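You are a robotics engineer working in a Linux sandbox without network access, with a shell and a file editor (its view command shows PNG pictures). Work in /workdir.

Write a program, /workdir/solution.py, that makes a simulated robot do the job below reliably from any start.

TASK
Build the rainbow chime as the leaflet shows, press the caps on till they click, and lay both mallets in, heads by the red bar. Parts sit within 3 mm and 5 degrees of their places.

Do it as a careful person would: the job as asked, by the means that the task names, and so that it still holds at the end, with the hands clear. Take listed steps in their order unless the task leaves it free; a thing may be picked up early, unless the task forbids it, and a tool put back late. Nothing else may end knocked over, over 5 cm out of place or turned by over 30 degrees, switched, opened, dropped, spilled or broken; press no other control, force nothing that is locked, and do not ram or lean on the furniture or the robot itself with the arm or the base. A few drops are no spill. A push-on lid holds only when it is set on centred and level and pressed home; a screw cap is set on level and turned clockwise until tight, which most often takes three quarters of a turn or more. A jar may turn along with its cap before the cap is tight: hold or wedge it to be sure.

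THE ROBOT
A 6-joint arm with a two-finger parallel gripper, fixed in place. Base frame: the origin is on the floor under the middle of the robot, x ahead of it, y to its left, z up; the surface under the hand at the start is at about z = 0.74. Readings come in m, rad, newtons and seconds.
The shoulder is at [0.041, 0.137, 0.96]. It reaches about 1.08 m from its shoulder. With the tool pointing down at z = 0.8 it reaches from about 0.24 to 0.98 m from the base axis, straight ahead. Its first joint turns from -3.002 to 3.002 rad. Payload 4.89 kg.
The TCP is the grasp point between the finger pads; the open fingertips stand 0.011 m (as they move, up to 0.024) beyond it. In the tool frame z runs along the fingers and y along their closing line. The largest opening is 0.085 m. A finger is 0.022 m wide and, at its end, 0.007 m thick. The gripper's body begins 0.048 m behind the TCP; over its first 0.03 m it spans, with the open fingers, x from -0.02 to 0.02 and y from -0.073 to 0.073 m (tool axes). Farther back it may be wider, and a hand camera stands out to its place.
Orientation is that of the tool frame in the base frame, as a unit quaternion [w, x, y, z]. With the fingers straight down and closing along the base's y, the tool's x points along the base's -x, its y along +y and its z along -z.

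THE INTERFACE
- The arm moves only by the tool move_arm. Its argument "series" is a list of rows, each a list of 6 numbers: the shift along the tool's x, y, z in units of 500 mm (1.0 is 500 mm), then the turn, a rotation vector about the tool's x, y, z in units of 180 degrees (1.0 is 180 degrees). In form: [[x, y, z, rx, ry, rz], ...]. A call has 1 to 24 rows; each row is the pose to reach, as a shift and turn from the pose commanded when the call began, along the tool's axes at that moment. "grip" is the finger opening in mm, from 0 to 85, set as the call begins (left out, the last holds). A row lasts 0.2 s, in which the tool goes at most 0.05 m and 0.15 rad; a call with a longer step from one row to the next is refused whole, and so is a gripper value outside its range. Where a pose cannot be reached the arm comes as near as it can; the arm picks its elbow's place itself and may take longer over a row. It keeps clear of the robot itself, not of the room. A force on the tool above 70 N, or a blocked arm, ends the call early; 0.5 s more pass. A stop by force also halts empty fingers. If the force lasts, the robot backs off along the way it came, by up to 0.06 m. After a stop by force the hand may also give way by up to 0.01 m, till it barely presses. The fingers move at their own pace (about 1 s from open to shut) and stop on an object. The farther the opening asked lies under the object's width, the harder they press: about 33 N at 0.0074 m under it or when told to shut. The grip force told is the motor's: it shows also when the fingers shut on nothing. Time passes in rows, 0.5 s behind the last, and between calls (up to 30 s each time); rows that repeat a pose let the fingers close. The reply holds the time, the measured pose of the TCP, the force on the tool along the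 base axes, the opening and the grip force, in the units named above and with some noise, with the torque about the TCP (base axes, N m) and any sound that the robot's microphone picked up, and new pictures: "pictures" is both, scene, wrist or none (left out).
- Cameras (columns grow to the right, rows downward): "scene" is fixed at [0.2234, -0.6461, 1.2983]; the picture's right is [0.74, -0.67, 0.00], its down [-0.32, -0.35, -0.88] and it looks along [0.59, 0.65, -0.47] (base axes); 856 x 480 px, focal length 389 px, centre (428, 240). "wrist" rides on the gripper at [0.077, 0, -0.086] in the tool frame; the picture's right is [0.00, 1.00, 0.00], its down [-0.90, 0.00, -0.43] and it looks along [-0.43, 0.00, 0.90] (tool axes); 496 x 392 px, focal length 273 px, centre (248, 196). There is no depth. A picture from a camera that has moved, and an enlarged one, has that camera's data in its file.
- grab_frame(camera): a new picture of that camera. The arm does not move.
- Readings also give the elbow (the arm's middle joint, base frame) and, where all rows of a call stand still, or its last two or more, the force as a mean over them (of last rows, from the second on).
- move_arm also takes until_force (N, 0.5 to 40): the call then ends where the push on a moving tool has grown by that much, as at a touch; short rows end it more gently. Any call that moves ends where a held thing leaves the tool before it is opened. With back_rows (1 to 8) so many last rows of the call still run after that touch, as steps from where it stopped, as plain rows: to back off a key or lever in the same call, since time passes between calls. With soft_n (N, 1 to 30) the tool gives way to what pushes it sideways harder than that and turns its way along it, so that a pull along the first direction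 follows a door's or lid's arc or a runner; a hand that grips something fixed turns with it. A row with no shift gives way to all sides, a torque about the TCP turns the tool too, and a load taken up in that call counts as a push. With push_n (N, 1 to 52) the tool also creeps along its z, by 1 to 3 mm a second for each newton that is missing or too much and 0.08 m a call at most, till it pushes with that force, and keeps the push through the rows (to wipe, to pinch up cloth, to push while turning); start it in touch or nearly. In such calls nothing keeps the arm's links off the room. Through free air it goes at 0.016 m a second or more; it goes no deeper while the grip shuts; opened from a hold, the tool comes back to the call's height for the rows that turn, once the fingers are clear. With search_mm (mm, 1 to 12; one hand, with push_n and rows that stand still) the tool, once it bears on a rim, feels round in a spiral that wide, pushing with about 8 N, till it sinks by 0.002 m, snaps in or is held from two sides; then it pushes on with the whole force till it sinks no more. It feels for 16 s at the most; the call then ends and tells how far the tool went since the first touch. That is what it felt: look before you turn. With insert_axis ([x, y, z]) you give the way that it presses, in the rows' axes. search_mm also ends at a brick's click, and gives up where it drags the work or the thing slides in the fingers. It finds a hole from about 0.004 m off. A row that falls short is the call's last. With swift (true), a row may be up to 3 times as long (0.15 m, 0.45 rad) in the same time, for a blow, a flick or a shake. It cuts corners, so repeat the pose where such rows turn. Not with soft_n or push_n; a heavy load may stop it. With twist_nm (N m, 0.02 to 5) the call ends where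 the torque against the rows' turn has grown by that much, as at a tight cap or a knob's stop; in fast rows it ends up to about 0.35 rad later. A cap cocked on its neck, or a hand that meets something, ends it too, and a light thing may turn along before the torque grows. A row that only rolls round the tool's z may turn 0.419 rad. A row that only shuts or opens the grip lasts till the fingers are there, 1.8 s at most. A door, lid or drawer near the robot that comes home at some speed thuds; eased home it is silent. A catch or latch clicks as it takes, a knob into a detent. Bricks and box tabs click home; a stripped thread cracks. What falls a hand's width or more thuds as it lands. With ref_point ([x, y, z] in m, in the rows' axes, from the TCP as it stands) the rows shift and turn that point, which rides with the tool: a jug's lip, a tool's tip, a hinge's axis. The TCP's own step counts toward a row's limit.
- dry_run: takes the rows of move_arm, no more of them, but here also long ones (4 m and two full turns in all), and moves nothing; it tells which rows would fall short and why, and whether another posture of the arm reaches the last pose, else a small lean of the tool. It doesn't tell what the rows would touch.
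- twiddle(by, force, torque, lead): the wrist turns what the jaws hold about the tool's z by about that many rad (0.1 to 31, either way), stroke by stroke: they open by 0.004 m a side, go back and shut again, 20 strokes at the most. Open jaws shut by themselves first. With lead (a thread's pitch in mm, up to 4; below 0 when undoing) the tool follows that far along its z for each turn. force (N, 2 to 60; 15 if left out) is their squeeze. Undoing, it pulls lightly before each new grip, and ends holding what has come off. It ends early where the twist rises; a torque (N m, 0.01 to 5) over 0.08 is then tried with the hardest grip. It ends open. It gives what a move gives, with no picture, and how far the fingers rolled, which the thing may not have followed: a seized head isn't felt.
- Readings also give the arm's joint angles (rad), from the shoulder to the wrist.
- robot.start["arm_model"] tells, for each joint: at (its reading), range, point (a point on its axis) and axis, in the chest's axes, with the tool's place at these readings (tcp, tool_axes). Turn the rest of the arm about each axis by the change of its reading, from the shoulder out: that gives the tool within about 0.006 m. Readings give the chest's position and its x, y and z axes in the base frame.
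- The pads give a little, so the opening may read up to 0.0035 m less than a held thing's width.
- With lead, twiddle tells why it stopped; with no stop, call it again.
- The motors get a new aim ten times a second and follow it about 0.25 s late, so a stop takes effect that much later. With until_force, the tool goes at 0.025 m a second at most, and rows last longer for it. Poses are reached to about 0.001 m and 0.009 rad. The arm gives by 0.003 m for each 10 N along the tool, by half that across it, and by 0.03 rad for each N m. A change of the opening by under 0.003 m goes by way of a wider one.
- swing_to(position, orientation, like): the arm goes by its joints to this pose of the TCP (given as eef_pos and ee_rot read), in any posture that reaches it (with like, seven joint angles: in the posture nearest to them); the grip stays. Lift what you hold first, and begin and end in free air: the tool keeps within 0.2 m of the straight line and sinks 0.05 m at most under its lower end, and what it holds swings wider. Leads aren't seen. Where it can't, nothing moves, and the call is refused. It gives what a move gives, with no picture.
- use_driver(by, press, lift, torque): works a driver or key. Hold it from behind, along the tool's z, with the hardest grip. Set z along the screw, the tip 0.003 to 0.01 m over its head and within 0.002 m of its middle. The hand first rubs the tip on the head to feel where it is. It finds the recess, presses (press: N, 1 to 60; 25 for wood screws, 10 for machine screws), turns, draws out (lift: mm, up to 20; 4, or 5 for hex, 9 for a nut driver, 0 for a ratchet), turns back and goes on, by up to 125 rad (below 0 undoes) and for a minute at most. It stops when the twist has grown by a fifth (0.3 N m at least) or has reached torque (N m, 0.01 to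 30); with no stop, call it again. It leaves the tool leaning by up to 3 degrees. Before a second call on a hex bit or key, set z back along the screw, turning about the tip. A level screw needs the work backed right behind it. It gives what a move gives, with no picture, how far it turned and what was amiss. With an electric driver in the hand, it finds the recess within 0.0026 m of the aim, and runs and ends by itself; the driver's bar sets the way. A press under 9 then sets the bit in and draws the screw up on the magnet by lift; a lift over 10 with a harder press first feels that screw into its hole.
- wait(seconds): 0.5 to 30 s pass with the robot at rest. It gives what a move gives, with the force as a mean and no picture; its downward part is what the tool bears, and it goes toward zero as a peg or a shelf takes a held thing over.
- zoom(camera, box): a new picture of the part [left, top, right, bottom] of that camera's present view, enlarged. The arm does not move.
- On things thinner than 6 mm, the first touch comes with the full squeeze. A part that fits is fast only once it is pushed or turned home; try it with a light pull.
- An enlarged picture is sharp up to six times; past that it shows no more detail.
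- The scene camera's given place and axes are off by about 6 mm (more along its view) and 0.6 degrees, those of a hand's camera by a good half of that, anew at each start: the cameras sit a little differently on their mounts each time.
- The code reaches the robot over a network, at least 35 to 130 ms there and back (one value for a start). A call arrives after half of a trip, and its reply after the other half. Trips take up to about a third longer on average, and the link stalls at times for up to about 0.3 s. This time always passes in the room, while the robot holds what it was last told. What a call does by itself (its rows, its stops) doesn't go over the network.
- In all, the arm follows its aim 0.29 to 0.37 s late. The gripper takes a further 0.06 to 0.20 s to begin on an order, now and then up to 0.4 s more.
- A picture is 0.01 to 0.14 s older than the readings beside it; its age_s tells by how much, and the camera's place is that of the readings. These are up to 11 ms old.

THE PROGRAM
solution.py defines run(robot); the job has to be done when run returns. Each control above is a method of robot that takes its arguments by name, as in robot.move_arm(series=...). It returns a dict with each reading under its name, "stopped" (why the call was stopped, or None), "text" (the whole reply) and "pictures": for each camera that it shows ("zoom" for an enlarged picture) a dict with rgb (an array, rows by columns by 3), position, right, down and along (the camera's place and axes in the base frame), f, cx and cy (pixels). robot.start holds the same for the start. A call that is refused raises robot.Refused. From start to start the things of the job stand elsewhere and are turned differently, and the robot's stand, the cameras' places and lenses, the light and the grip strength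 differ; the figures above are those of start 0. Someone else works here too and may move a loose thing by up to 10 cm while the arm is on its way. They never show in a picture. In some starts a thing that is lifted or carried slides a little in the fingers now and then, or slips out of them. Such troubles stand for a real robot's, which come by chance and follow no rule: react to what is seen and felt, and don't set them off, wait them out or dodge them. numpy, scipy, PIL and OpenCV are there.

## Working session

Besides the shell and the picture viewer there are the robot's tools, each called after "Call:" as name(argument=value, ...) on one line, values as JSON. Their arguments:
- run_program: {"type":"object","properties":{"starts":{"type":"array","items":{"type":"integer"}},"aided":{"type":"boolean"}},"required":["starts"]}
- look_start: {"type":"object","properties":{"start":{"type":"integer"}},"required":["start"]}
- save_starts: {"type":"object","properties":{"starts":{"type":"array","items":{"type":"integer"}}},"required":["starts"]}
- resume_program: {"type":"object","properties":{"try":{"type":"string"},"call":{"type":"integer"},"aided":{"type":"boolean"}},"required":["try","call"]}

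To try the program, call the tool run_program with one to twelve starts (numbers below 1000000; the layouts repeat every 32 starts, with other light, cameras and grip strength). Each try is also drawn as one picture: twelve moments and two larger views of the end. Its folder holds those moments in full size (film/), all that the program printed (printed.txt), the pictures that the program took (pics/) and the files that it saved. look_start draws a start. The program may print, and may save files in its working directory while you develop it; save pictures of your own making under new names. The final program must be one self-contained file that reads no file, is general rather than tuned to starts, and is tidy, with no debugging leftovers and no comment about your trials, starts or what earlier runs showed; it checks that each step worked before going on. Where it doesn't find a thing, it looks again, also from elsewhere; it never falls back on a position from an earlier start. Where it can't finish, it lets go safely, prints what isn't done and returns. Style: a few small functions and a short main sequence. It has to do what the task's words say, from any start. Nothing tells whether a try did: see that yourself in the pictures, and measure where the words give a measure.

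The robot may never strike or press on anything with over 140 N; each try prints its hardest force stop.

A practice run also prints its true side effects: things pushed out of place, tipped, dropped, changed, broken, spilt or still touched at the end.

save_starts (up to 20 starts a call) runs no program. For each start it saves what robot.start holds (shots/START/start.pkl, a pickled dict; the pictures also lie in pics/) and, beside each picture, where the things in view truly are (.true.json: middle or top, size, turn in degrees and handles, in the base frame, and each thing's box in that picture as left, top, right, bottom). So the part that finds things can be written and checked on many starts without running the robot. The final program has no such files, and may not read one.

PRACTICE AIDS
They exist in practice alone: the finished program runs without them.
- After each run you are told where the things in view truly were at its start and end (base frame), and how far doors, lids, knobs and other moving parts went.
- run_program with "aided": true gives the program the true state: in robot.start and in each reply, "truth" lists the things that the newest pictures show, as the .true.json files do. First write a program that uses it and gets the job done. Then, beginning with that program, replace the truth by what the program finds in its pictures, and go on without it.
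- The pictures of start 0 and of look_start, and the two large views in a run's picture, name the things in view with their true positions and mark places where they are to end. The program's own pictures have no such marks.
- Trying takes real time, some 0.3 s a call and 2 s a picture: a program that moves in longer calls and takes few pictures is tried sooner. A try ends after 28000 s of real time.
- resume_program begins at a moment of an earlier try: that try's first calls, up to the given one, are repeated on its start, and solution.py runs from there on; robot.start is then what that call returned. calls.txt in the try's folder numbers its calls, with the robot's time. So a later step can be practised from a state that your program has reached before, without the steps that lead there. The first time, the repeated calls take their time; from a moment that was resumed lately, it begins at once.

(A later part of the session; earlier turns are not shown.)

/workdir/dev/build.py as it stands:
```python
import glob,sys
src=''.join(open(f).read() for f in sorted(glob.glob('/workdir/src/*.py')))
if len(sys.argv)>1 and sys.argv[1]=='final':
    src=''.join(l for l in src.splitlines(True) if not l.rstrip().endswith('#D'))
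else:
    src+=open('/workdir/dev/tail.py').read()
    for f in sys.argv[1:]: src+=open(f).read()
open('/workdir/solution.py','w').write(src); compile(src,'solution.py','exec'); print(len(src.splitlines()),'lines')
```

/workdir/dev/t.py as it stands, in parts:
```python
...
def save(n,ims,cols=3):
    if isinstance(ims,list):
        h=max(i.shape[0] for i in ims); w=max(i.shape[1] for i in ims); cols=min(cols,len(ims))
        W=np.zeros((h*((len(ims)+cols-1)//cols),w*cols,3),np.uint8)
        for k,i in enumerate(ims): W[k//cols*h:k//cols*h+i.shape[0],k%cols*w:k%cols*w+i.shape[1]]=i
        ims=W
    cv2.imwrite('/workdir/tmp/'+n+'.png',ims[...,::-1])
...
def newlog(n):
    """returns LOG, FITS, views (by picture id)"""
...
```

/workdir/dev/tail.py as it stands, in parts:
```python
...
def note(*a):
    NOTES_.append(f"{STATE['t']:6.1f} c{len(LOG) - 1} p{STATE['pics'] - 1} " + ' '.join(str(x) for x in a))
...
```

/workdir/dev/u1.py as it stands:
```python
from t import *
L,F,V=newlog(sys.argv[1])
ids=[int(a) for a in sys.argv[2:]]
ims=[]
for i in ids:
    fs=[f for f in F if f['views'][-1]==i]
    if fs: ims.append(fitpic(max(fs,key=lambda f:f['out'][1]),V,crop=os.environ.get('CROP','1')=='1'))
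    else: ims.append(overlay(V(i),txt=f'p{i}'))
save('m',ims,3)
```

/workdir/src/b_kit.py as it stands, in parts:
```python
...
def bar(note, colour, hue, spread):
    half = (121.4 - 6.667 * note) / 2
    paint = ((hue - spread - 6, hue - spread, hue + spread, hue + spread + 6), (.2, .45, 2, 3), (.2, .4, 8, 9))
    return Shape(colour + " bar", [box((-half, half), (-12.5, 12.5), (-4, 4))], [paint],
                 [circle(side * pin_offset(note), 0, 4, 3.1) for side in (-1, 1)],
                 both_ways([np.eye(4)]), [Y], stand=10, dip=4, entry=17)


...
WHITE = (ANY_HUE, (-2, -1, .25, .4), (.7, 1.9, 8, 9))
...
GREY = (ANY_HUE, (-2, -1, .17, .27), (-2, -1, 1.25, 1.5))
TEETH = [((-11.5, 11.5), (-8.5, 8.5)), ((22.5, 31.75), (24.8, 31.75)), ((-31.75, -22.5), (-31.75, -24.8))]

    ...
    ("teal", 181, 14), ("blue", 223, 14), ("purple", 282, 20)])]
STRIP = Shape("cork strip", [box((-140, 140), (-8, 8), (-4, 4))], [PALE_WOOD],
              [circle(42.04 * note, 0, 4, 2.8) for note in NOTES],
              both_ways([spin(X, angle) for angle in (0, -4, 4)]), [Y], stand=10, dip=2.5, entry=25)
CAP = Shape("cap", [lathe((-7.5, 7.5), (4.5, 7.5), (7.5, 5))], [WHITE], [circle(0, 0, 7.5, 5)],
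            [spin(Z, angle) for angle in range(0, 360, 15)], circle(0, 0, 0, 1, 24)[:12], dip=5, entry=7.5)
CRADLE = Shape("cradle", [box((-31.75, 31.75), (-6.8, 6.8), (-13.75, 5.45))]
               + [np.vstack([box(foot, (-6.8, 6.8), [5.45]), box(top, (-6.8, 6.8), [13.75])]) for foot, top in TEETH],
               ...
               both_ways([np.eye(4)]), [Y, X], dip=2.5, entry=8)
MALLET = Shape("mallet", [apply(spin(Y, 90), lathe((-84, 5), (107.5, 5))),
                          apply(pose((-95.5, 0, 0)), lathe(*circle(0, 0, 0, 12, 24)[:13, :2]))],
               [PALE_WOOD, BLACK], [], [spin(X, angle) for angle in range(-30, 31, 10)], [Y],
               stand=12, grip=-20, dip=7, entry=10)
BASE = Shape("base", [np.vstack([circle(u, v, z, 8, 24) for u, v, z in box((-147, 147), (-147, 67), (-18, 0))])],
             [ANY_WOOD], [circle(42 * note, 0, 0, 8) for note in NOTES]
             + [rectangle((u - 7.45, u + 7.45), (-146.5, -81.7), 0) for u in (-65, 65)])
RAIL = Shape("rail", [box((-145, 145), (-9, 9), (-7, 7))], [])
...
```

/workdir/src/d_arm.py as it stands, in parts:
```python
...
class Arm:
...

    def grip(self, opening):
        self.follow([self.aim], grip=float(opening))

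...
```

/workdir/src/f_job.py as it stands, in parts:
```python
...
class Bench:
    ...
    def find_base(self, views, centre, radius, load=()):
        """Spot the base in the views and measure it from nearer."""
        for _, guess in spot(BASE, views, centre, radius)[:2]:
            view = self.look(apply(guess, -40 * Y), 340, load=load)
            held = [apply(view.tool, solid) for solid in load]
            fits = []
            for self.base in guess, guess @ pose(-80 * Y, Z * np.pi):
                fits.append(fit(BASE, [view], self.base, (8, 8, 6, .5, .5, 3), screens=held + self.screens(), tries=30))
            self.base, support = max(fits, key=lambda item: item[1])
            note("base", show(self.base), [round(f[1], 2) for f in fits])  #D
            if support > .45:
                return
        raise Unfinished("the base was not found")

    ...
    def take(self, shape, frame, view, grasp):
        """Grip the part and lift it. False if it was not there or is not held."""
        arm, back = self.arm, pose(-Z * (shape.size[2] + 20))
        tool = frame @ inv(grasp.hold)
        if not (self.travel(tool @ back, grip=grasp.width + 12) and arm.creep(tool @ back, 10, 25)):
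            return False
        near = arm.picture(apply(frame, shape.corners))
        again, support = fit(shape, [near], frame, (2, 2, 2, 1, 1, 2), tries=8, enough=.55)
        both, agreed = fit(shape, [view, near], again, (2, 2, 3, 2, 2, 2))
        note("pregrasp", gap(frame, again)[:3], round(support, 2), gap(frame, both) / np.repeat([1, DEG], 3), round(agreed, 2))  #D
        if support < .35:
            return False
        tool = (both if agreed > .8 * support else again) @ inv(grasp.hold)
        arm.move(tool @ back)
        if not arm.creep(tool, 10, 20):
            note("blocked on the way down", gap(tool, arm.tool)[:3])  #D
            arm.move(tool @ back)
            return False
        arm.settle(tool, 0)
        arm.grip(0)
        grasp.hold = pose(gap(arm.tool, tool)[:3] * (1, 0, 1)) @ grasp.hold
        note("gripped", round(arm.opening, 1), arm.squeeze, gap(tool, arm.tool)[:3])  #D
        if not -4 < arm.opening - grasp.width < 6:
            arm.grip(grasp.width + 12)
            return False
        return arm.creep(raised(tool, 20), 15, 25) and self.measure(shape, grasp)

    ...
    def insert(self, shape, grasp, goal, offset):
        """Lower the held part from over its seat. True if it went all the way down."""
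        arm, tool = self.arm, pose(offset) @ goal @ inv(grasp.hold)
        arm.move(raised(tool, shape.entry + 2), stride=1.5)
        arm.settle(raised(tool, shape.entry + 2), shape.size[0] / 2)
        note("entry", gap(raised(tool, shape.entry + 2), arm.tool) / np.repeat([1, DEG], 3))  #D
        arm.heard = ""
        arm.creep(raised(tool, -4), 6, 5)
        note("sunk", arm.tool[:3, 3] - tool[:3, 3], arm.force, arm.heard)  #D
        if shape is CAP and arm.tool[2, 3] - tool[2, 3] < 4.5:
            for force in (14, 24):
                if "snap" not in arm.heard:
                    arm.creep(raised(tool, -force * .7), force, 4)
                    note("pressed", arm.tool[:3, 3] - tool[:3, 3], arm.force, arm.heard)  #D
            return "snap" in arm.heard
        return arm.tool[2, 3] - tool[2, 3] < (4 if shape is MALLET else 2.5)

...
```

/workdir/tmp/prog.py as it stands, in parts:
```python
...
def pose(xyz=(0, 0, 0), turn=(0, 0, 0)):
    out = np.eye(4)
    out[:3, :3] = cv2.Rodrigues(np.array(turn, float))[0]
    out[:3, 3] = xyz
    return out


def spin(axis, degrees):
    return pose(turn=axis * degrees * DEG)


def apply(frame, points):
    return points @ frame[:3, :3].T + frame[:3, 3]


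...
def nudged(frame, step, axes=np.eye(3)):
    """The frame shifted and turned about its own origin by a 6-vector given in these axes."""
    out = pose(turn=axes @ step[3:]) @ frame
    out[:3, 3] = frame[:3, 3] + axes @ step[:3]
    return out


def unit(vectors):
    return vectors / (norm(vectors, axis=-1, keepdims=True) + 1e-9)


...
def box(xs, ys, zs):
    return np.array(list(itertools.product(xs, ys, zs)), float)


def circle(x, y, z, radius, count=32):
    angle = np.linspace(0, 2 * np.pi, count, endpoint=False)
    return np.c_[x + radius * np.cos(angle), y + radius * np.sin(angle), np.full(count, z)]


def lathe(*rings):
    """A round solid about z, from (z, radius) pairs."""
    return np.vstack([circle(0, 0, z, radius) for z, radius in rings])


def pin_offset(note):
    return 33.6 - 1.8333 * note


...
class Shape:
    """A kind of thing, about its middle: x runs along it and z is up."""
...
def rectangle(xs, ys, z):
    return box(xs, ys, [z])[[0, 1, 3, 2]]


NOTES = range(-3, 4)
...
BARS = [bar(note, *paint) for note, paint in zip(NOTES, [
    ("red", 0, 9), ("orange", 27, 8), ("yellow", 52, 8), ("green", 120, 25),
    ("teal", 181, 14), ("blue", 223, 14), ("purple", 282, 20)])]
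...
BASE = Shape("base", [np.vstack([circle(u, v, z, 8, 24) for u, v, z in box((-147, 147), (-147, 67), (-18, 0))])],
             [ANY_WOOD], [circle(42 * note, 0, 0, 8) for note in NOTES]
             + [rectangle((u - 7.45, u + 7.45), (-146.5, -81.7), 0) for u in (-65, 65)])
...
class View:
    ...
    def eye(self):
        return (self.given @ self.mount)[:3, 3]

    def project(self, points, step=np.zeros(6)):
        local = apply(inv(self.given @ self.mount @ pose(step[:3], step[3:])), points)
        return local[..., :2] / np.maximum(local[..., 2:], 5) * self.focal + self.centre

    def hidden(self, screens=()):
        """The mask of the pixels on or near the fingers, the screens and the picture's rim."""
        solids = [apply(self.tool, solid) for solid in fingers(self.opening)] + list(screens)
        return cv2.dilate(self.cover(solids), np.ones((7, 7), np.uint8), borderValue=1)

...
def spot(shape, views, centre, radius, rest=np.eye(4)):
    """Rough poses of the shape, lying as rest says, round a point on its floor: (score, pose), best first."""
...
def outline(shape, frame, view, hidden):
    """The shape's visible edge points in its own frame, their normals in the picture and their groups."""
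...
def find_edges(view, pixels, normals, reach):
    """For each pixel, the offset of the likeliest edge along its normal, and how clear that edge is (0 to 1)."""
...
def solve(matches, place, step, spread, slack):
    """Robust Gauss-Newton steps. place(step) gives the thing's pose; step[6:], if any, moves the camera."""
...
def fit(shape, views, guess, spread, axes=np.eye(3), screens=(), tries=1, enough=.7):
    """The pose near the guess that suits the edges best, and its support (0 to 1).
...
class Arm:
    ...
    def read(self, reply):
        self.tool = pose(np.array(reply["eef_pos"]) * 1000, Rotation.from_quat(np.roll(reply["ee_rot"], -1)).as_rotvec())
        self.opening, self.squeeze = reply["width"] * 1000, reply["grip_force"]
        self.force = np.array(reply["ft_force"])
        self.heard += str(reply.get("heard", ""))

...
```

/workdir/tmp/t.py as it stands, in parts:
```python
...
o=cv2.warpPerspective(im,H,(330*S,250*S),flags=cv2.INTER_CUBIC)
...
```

View /workdir/tmp/m.png

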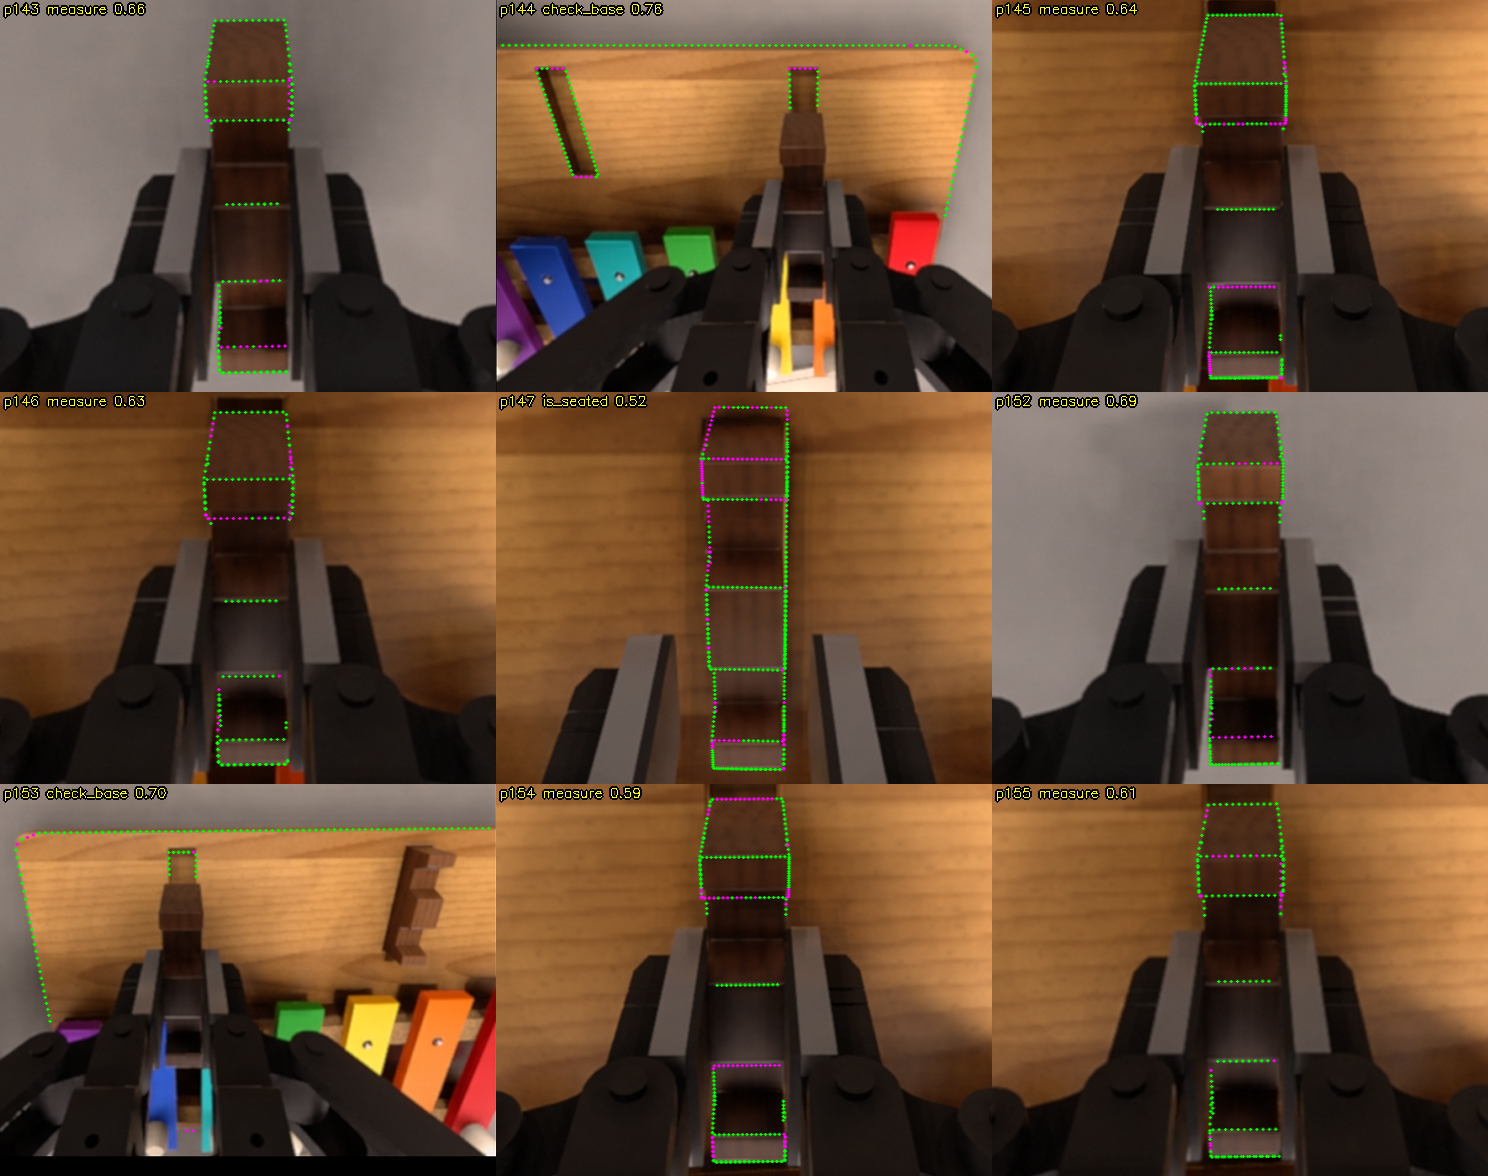

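```bash
cd /workdir && cat > dev/u2.py <<'EOF'
from t import *
ims=[]
for run,p in (('008_start1',140),('008_start4',139)):
    L,F,V=newlog(run)
    f=[f for f in F if f['views'][-1]==p][0]
    v=V(p); T=f['guess']
    im=cv2.resize(v.raw,None,fx=3,fy=3,interpolation=cv2.INTER_CUBIC)
    def dots(P,c):
        for q in v.project(apply(T,P)): cv2.circle(im,tuple(np.int32((q*3+1)*8)),8,c,-1,cv2.LINE_AA,3)
    us=np.arange(-147,148,4.)
    dots(np.c_[us,us*0-155,us*0],(0,255,0)); dots(np.c_[us,us*0-155,us*0-18],(255,0,255))
    for m in BASE.marks[-2:]:
        for a,b in zip(m,np.roll(m,1,0)): dots(np.linspace(a,b,int(norm(a-b)/3)),(0,255,255))
    ims.append(im[:560])
save('m',ims,1)
EOF
python dev/u2.py; grep -n -B8 -A6 'TROUBLE cap' runs/008_start1/notes.txt | cut -c1-170
```

```text
189- 617.2 c417 p122 entry [-0.12 -0.19 -0.3   0.19 -0.16  0.09]
190- 620.8 c418 p122 sunk [ 0.79  0.09 -0.5 ] [ 0.6 -2.3  6.8] 
191- 623.2 c419 p122 pressed [ 1.19 -0.21 -1.9 ] [ 1.4 -0.4 14.4] snap
192- 626.8 c422 p123 seated [ 0.13  0.48 -0.58  1.11 -0.37  0.17] 0.75
193- 629.7 c424 p124 spot cap [(0.58, 854.0, -416.0)]
194- 629.7 c425 p125 inspect cap [ 854.4 -416.   746.1   -0.5   -0.8    0.5] 0.81
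195- 629.7 c425 p125 plan cap [ 854.4 -416.   764.7   -0.1   -0.   -29.5] 0.0 14.967883848579055
196- 634.1 c428 p126 pregrasp [ 0.22  0.01 -0.31] 0.08 [-0.02  0.01  0.06 -0.03 -0.06  0.2 ] 0.44
197: 634.1 c428 p126 TROUBLE cap 26.3 [ 855.3 -415.8  801.1   -0.1    0.1  -29.5]
198- 637.0 c431 p127 spot cap []
199- 639.1 c433 p128 spot cap [(0.55, 797.0, -416.0), (0.23, 1031.0, -256.0), (0.19, 987.0, -262.0), (0.13, 1017.0, -258.0), (0.12, 1003.0, -260.0)]
200- 641.3 c435 p129 spot cap [(0.54, 795.0, -416.0)]
201- 641.3 c436 p130 inspect cap [ 796.2 -415.   746.8   -0.4   -0.5   -0.4] 0.82
202- 641.3 c436 p130 plan cap [ 796.2 -415.   765.5    0.1   -0.   -45.4] 0.0 15.0
203- 645.4 c439 p131 pregrasp [ 0.42 -0.54 -0.35] 0.72 [-0.17  0.1   0.98 -0.05 -0.17  0.73] 0.68
```

View /workdir/tmp/m.png

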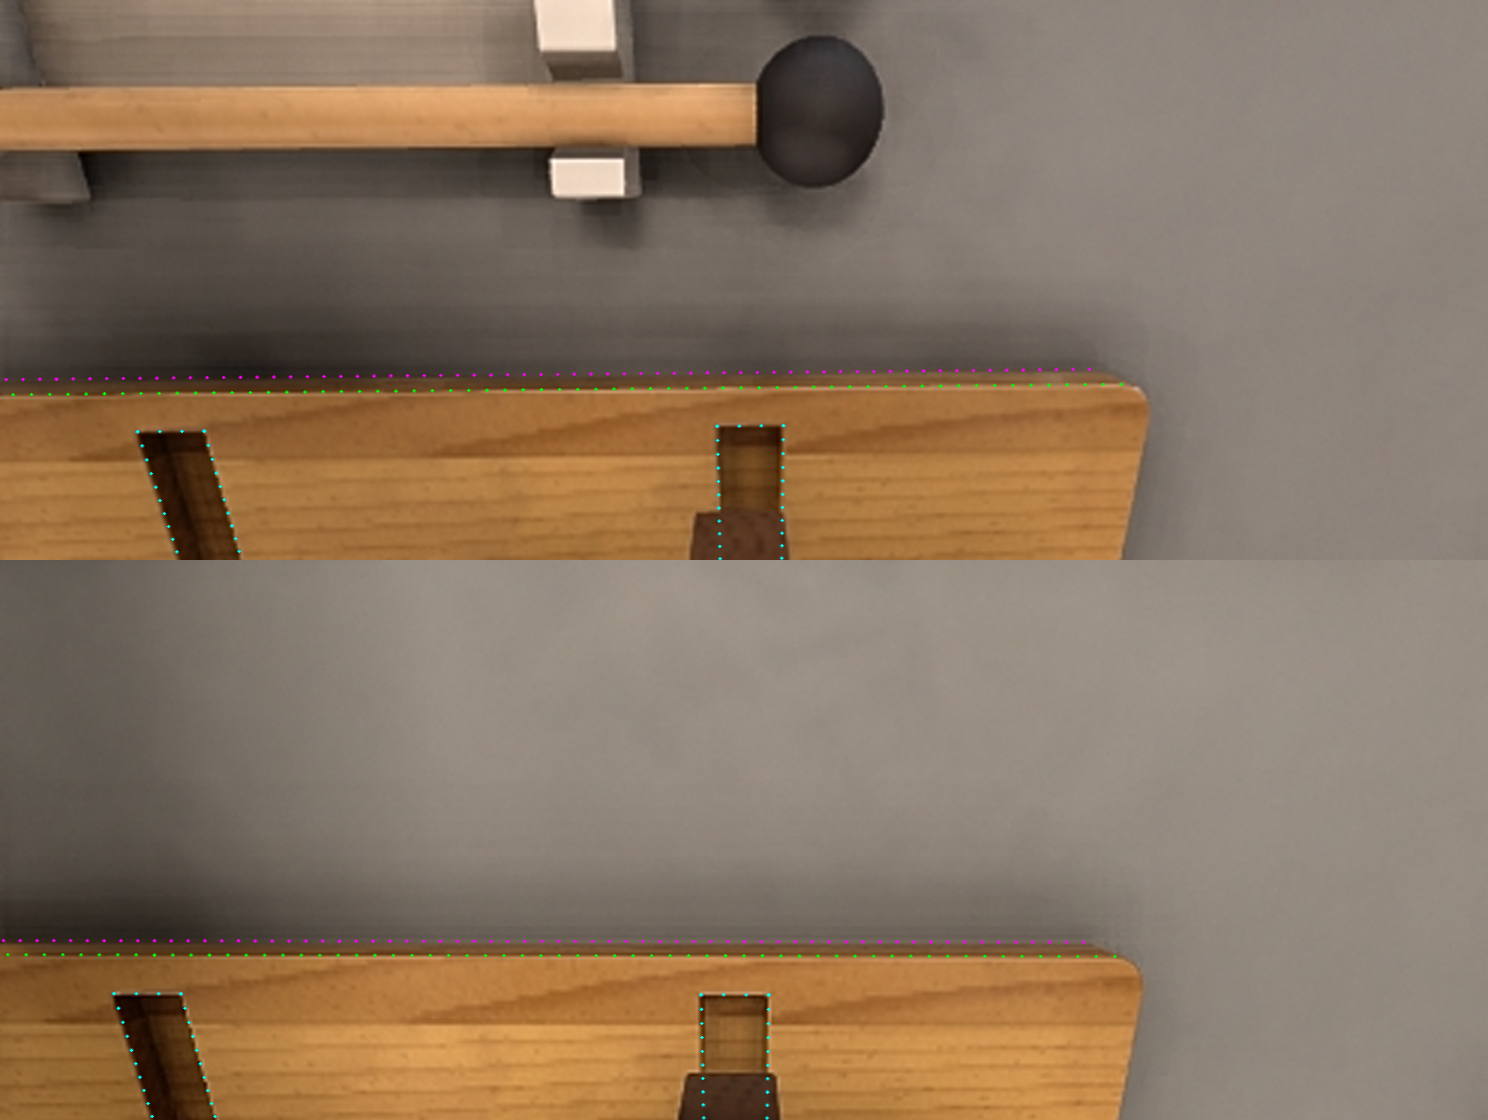

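```bash
cd /workdir && python dev/u1.py 008_start0 55 56 58 60 64 85 87 89 90
```

```text
(no output)
```

View /workdir/tmp/m.png

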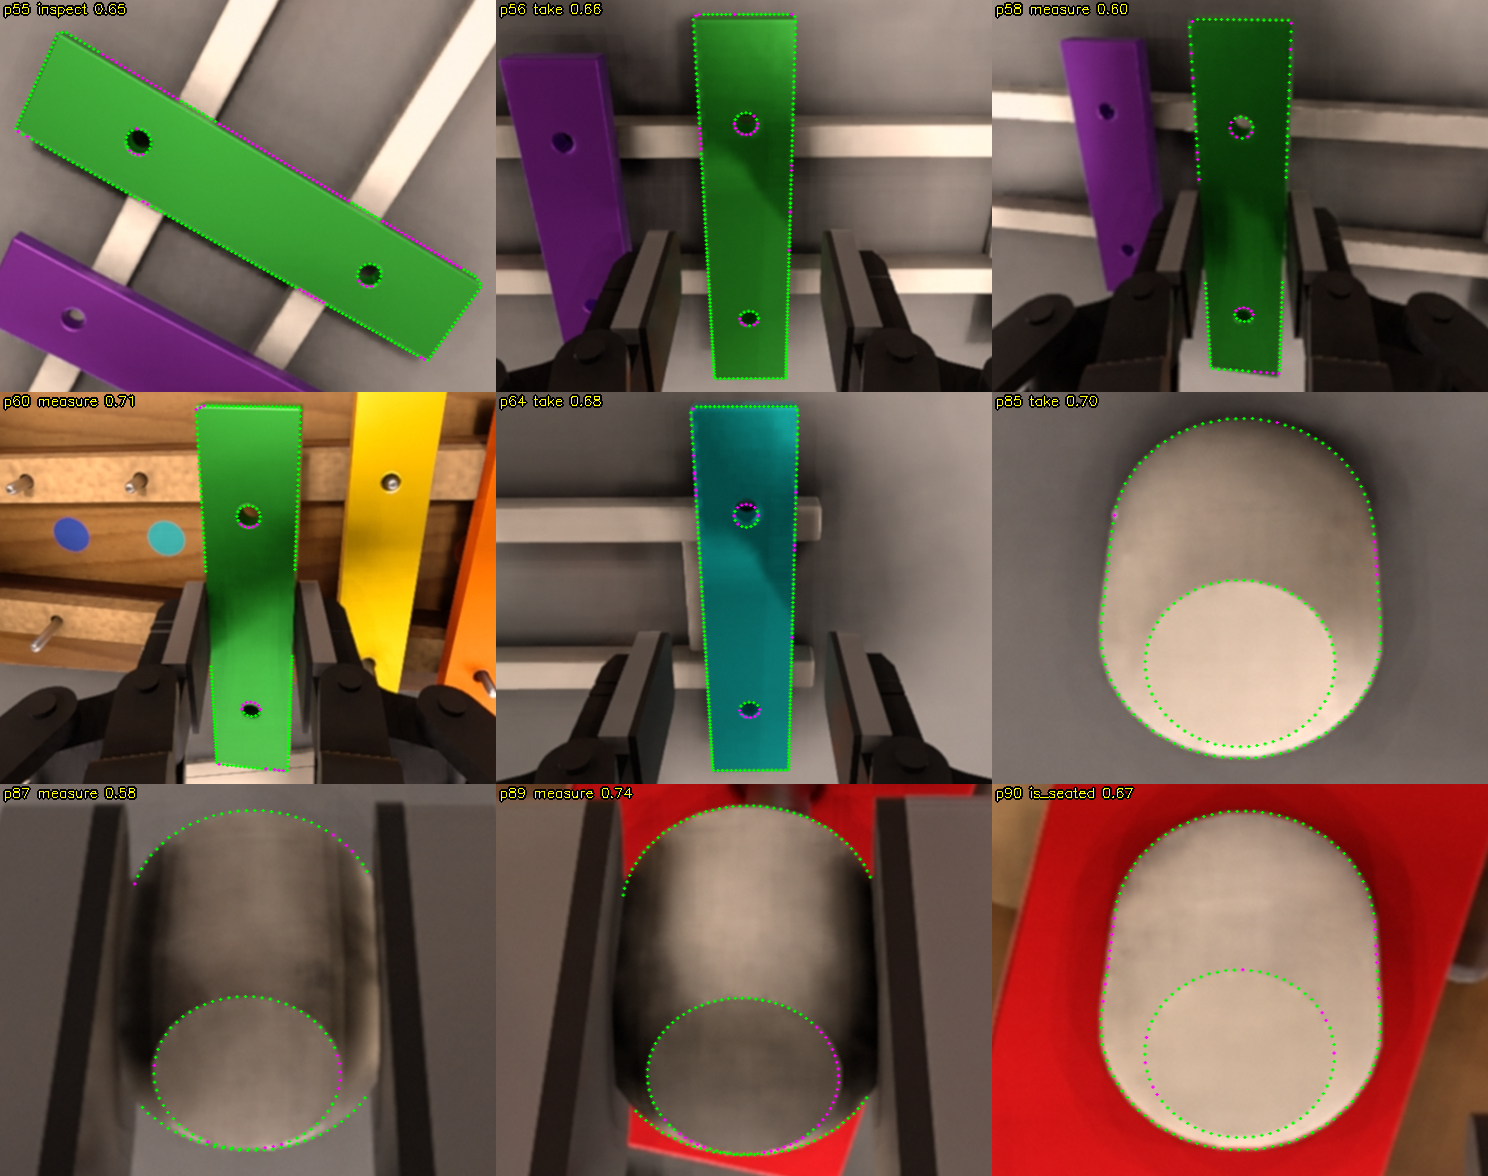

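```bash
cd /workdir && cat > dev/u3.py <<'EOF'
# bundle fit of shape dimensions from logged views
from t import *
from scipy.optimize import least_squares
kind=sys.argv[1]
def mk(p,name):
    if kind=='cap':
        R,z1,r,H,R0=p; return [lathe((-7.5,R0),(z1,R),(H,r))],[circle(0,0,H,r)]
    if kind=='bar':
        n=[b.name for b in BARS].index(name)-3; L,W,ch,hr,dp=p; h=(121.4-6.667*n)/2+L
        return [np.vstack([box((-h,h),(-W,W),(-4+ch,4-ch)),box((-h+ch,h-ch),(-W+ch,W-ch),(-4,4))])],[circle(s*(pin_offset(n)+dp),0,4,hr) for s in (-1,1)]
    if kind=='strip':
        L,W,hr,dp=p; return [box((-L,L),(-W,W),(-4,4))],[circle(dp*n,0,4,hr) for n in NOTES]
    if kind=='cradle':
        L,W,H,zb,a,b,c,d=p; T=[((-a,a),(-b,b)),((c,L),(d,L)),((-L,-c),(-L,-d))]
        return [box((-L,L),(-W,W),(-13.75,zb))]+[np.vstack([box(f,(-W,W),[zb]),box(t,(-W,W),[H])]) for f,t in T],[rectangle(t,(-W,W),H) for _,t in T]
    if kind=='mallet':
        r,R,c,e=p; return [apply(spin(Y,90),lathe((-84,r),(e,r))),apply(pose((c,0,0)),lathe(*circle(0,0,0,R,48)[:25,:2]))],[]
P0=dict(cap=[7.5,4.5,5,7.5,7.5],bar=[0,12.5,.3,3.1,0],strip=[140,8,2.8,42.04],cradle=[31.75,6.8,13.75,5.45,11.5,8.5,22.5,24.8],mallet=[5,12,-95.5,107.5])[kind]
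Z0=dict(cap=747.5,bar=754,strip=754,cradle=753.75,mallet=764)[kind]
items=[]
for run in sys.argv[2:]:
    L,F,V=newlog(run)
    for f in F:
        if kind in f['shape'] and f['by']=='take' and len(f['views'])==2 and f['out'][1]>.45:
            T=f['out'][0]; T=pose(T[:3,3],Z*np.arctan2(T[1,0],T[0,0]))
            items.append([f['shape'],[V(i,f['mount']) for i in f['views']],T])
def sd(poly,pts):
    h=poly[cv2.convexHull(np.float32(poly),returnPoints=False)[:,0]]; e=np.roll(h,-1,0)-h; k=norm(e,axis=1)>1e-6; n=unit(e[k][:,::-1]*(1,-1))
    return ((pts[:,None]-h[k])*n).sum(2).max(1)
p=np.array(P0+[0.],float)
for it in range(3):
    data=[]
    for name,vs,T in items:
        s,m=mk(p[:-1],name); sh=Shape(name,s,[],m); d=[]
        for v in vs:
            hid=v.hidden(); pts,nr,g=outline(sh,T,v,hid); px=v.project(apply(T,pts)); o,c=find_edges(v,px,nr,4 if it==0 else 2.5); e=px+o[:,None]*nr
            loops=s+m; which=np.argmin([abs(sd(v.project(apply(T,l)),px))+(99 if (i<len(s)) else 0)*(g==2)+(99 if i>=len(s) else 0)*(g!=2) for i,l in enumerate(loops)],axis=0)
            k=c>.4; d.append((e[k],which[k]))
        data.append(d)
    def res1(p,x,i):
        name,vs,T=items[i]; s,m=mk(p[:-1],name); T=nudged(T,np.r_[x[:3],0,0,x[3]/100]); out=[]
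        for v,(e,w) in zip(vs,data[i]):
            for j,l in enumerate(s+m):
                if (w==j).any(): out.append(sd(v.project(apply(T,l)),e[w==j])-p[-1]*(j<len(s)))
        return np.concatenate(out+[[x[3]*.1]])
    xs=np.zeros((len(items),4))
    for _ in range(3):
        A=np.zeros((len(p)+4*len(items),)*2); b=np.zeros(len(A)); rs=[]
        for i in range(len(items)):
            r=res1(p,xs[i],i); J=np.array([(res1(p+d,xs[i],i)-r)/.01 for d in np.eye(len(p))*.01]+[(res1(p,xs[i]+d,i)-r)/.01 for d in np.eye(4)*.01]).T
            w=1/(1+(r/.5)**2); ix=np.r_[:len(p),len(p)+4*i:len(p)+4*i+4]; A[np.ix_(ix,ix)]+=J.T*w@J; b[ix]+=J.T*w@r; rs.append(r)
        d=-np.linalg.solve(A+np.eye(len(A))*.5,b); p+=d[:len(p)]; xs+=d[len(p):].reshape(-1,4)
    for i,x in enumerate(xs): items[i][2]=nudged(items[i][2],np.r_[x[:3],0,0,x[3]/100])
    zs=np.array([i[2][2,3] for i in items])
    print(kind,len(items),p,'med',np.median(abs(np.concatenate(rs))).round(3),'z',zs.mean().round(2),zs.std().round(2))
EOF
R="008_start0 008_start1 008_start2 008_start4"; for k in cap bar strip cradle mallet; do python dev/u3.py $k $R; done
```

```text
cap 25 [ 7.54  3.83  5.01  6.83  7.49 -0.17] med 0.335 z 748.19 0.47
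cap 25 [ 7.54  3.76  5.    6.76  7.49 -0.19] med 0.286 z 748.28 0.45
cap 25 [ 7.53  3.74  5.    6.74  7.49 -0.15] med 0.279 z 748.3 0.44
bar 28 [-0.14 12.53  0.33  2.9  -0.09 -0.16] med 0.332 z 753.98 0.52
bar 28 [-0.15 12.53  0.33  2.87 -0.11 -0.18] med 0.292 z 754.02 0.57
bar 28 [-0.15 12.53  0.32  2.86 -0.12 -0.18] med 0.285 z 754.04 0.58
strip 8 [139.82   8.01   2.54  41.96  -0.1 ] med 0.234 z 754.43 0.16
strip 8 [139.85   8.01   2.52  41.97  -0.1 ] med 0.231 z 754.38 0.16
strip 8 [139.86   8.01   2.52  41.97  -0.1 ] med 0.233 z 754.38 0.16
cradle 6 [31.8   6.82 13.65  5.06 11.21  8.5  22.99 25.23  0.12] med 0.59 z 753.29 0.49
cradle 6 [31.81  6.83 13.72  5.03 11.17  8.48 23.11 25.46  0.14] med 0.508 z 753.24 0.46
cradle 6 [31.81  6.83 13.74  5.05 11.14  8.48 23.15 25.55  0.14] med 0.474 z 753.21 0.42
mallet 2 [  5.11  12.42 -95.06 107.11  -0.26] med 0.136 z 764.62 0.13
mallet 2 [  5.13  12.45 -95.01 107.14  -0.3 ] med 0.144 z 764.63 0.14
mallet 2 [  5.13  12.45 -94.98 107.16  -0.31] med 0.146 z 764.62 0.14
```

```bash
cd /workdir && python - <<'EOF'
import re
s=open('src/b_kit.py').read()
s=s.replace("half = (121.4 - 6.667 * note) / 2","half = 60.5 - 3.333 * note")
s=s.replace("[box((-half, half), (-12.5, 12.5), (-4, 4))], [paint],","[box((-half, half), (-12.45, 12.45), (-3.85, 3.85))], [paint],")
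s=s.replace("circle(side * pin_offset(note), 0, 4, 3.1)","circle(side * pin_offset(note), 0, 4, 2.9)")
s=s.replace("box((-140, 140), (-8, 8), (-4, 4))","box((-139.9, 139.9), (-8, 8), (-4, 4))").replace("circle(42.04 * note, 0, 4, 2.8)","circle(42 * note, 0, 4, 2.5)")
s=s.replace("[lathe((-7.5, 7.5), (4.5, 7.5), (7.5, 5))], [WHITE], [circle(0, 0, 7.5, 5)]","[lathe((-7, 7.5), (4.25, 7.5), (7.25, 5))], [WHITE], [circle(0, 0, 7.25, 5)]")
s=s.replace("TEETH = [((-11.5, 11.5), (-8.5, 8.5)), ((22.5, 31.75), (24.8, 31.75)), ((-31.75, -22.5), (-31.75, -24.8))]","TEETH = [((-11.1, 11.1), (-8.5, 8.5)), ((23, 31.8), (25.5, 31.8)), ((-31.8, -23), (-31.8, -25.5))]")
s=s.replace("box((-31.75, 31.75), (-6.8, 6.8), (-13.75, 5.45))","box((-31.8, 31.8), (-6.8, 6.8), (-13.75, 5.1))").replace("[5.45]","[5.1]")
s=s.replace("lathe((-84, 5), (107.5, 5))","lathe((-84, 5), (107.2, 5))").replace("pose((-95.5, 0, 0)), lathe(*circle(0, 0, 0, 12, 24)","pose((-95, 0, 0)), lathe(*circle(0, 0, 0, 12.3, 24)")
s=s.replace("box((-147, 147), (-147, 67), (-18, 0))","box((-147, 147), (-147, 67), [0])")
open('src/b_kit.py','w').write(s)
EOF
cat > dev/u4.py <<'EOF'
# joint fit of the base's dimensions and the camera mount
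from t import *
from scipy.optimize import least_squares
def mk(p):
    ul,uh,vl,vh,rc,rd,su,sw,s0,s1=p[:10]
    return [np.vstack([circle(u,v,0,rc,24) for u,v,z in box((ul+rc,uh-rc),(vl+rc,vh-rc),[0])])],[circle(42*n,0,0,rd) for n in NOTES]+[rectangle((u-sw,u+sw),(s0,s1),0) for u in (-su,su)]
def sd(poly,pts):
    h=poly[cv2.convexHull(np.float32(poly),returnPoints=False)[:,0]]; e=np.roll(h,-1,0)-h; k=norm(e,axis=1)>1e-6; n=unit(e[k][:,::-1]*(1,-1))
    return ((pts[:,None]-h[k])*n).sum(2).max(1)
for run in sys.argv[1:]:
    L,F,V=newlog(run); fs=[f for f in F if f['by']=='calibrate']; data=[]
    for f in fs:
        v=V(f['views'][0],f['mount']); T,s=fit(BASE,[v],f['out'][0],(2,2,2,.5,.5,.5),screens=f['screens'],tries=5)
        pts,nr,g=outline(BASE,T,v,v.hidden(f['screens'])); px=v.project(apply(T,pts)); o,c=find_edges(v,px,nr,2); e=px+o[:,None]*nr
        w=np.argmin([abs(sd(v.project(apply(T,l)),px)) for l in BASE.solids+BASE.marks],axis=0); data.append((v,e[c>.5],w[c>.5]))
    T0=pose(T[:3,3],Z*np.arctan2(T[1,0],T[0,0])); p0=np.array([-155,155,-155,75,8,8,65,7.45,-146.5,-81.7])
    def res(x,free):
        s,m=mk(p0+x[:10]*free); B=nudged(T0,np.r_[x[10:13],0,0,x[13]/100]); out=[x[:10]*.01]
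        for v,e,w in data:
            for j,l in enumerate(s+m):
                if (w==j).any(): out.append(sd(v.project(apply(B,l),np.r_[x[14:17],x[17:20]/100]),e[w==j]))
        return np.concatenate(out)
    for free in (0,1):
        r=least_squares(res,np.zeros(20),args=(free,),loss='cauchy',f_scale=.4,diff_step=None,x_scale=1); x=r.x
        print(run,free,p0+x[:10]*free,'base',T0[:3,3]+x[10:13],'mount',x[14:17],x[17:]*10,np.median(abs(r.fun)).round(3))
EOF
python dev/u4.py 008_start0 008_start1 008_start2 008_start4
```

```text
008_start0 0 [-155.    155.   -155.     75.      8.      8.     65.      7.45 -146.5   -81.7 ] base [799.02 163.75 757.45] mount [ 1.89 -0.48  2.49] [0.23 2.87 2.44] 0.184
008_start0 1 [-154.49  154.57 -154.74   74.71    8.85    7.99   64.76    7.47 -146.24  -81.61] base [799.05 163.75 757.46] mount [ 2.04 -0.67  3.07] [0.09 2.24 2.77] 0.174
008_start1 0 [-155.    155.   -155.     75.      8.      8.     65.      7.45 -146.5   -81.7 ] base [806.4   30.84 757.47] mount [1.73 0.41 1.47] [ 2.5  -1.07  4.02] 0.156
008_start1 1 [-154.43  154.54 -154.71   74.62    8.66    7.95   64.77    7.53 -146.28  -81.61] base [806.45  30.85 757.52] mount [1.8  0.26 2.1 ] [ 2.41 -1.41  4.33] 0.13
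008_start2 0 [-155.    155.   -155.     75.      8.      8.     65.      7.45 -146.5   -81.7 ] base [729.03 125.54 757.79] mount [ 2.78 -3.9   4.4 ] [ 6.76 -1.65 -4.  ] 0.159
008_start2 1 [-154.52  154.54 -154.69   74.92    8.71    7.94   64.87    7.45 -146.03  -81.59] base [729.11 125.53 757.88] mount [ 2.65 -3.99  4.82] [ 6.69 -1.16 -4.27] 0.15
008_start4 0 [-155.    155.   -155.     75.      8.      8.     65.      7.45 -146.5   -81.7 ] base [760.8   98.47 757.72] mount [ 1.4  -1.66  3.44] [-0.31  6.6  -0.93] 0.178
008_start4 1 [-154.39  154.43 -154.57   74.5     8.44    7.95   64.75    7.64 -146.32  -81.34] base [760.84  98.48 757.67] mount [ 1.43 -1.82  4.34] [-0.19  6.46 -0.61] 0.136
```

```bash
cd /workdir && python - <<'EOF'
s=open('src/b_kit.py').read()
s=s.replace("circle(u, v, z, 8, 24) for u, v, z in box((-147, 147), (-147, 67), [0])","circle(u, v, z, 8.6, 24) for u, v, z in box((-146.1, 146.1), (-146.1, 66.1), [0])")
s=s.replace("(-146.5, -81.7), 0) for u in (-65, 65)])","(-146.4, -81.6), 0) for u in (-65, 65)], stand=18)")
open('src/b_kit.py','w').write(s)
s=open('src/f_job.py').read()
s=s.replace("spot(BASE, views, centre, radius)[:2]","spot(BASE, views, centre + Z * BASE.stand, radius)[:2]")
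s=s.replace("fit(shape, [view, near], again, (2, 2, 3, 2, 2, 2))","fit(shape, [view, near], again, (2, 2, 3, .3, .3, 2))")
s=s.replace("""        if shape is CAP and arm.tool[2, 3]""","""        if arm.tool[2, 3] - tool[2, 3] > 4.5:
            arm.feel()
            note("felt", arm.tool[:3, 3] - tool[:3, 3], arm.force, arm.heard)  #D
        if shape is CAP and arm.tool[2, 3]""")
open('src/f_job.py','w').write(s)
s=open('src/d_arm.py').read()
s=s.replace("""    def grip(self""","""    def feel(self):
        \"\"\"Feel round for the seat of a part that bears on its rim.\"\"\"
        reply = self.robot.move_arm(series=[[0] * 6] * 2, push_n=8, search_mm=3, insert_axis=(-self.aim[2, :3]).tolist())
        self.read(reply)
        note("search", reply["text"][-300:].replace("\\n", " "))  #D
        self.aim = pose(self.tool[:3, 3] - self.aim[:3, 3] - self.force * .3) @ self.aim

    def grip(self""")
open('src/d_arm.py','w').write(s)
EOF
python dev/build.py
```

```text
974 lines
```

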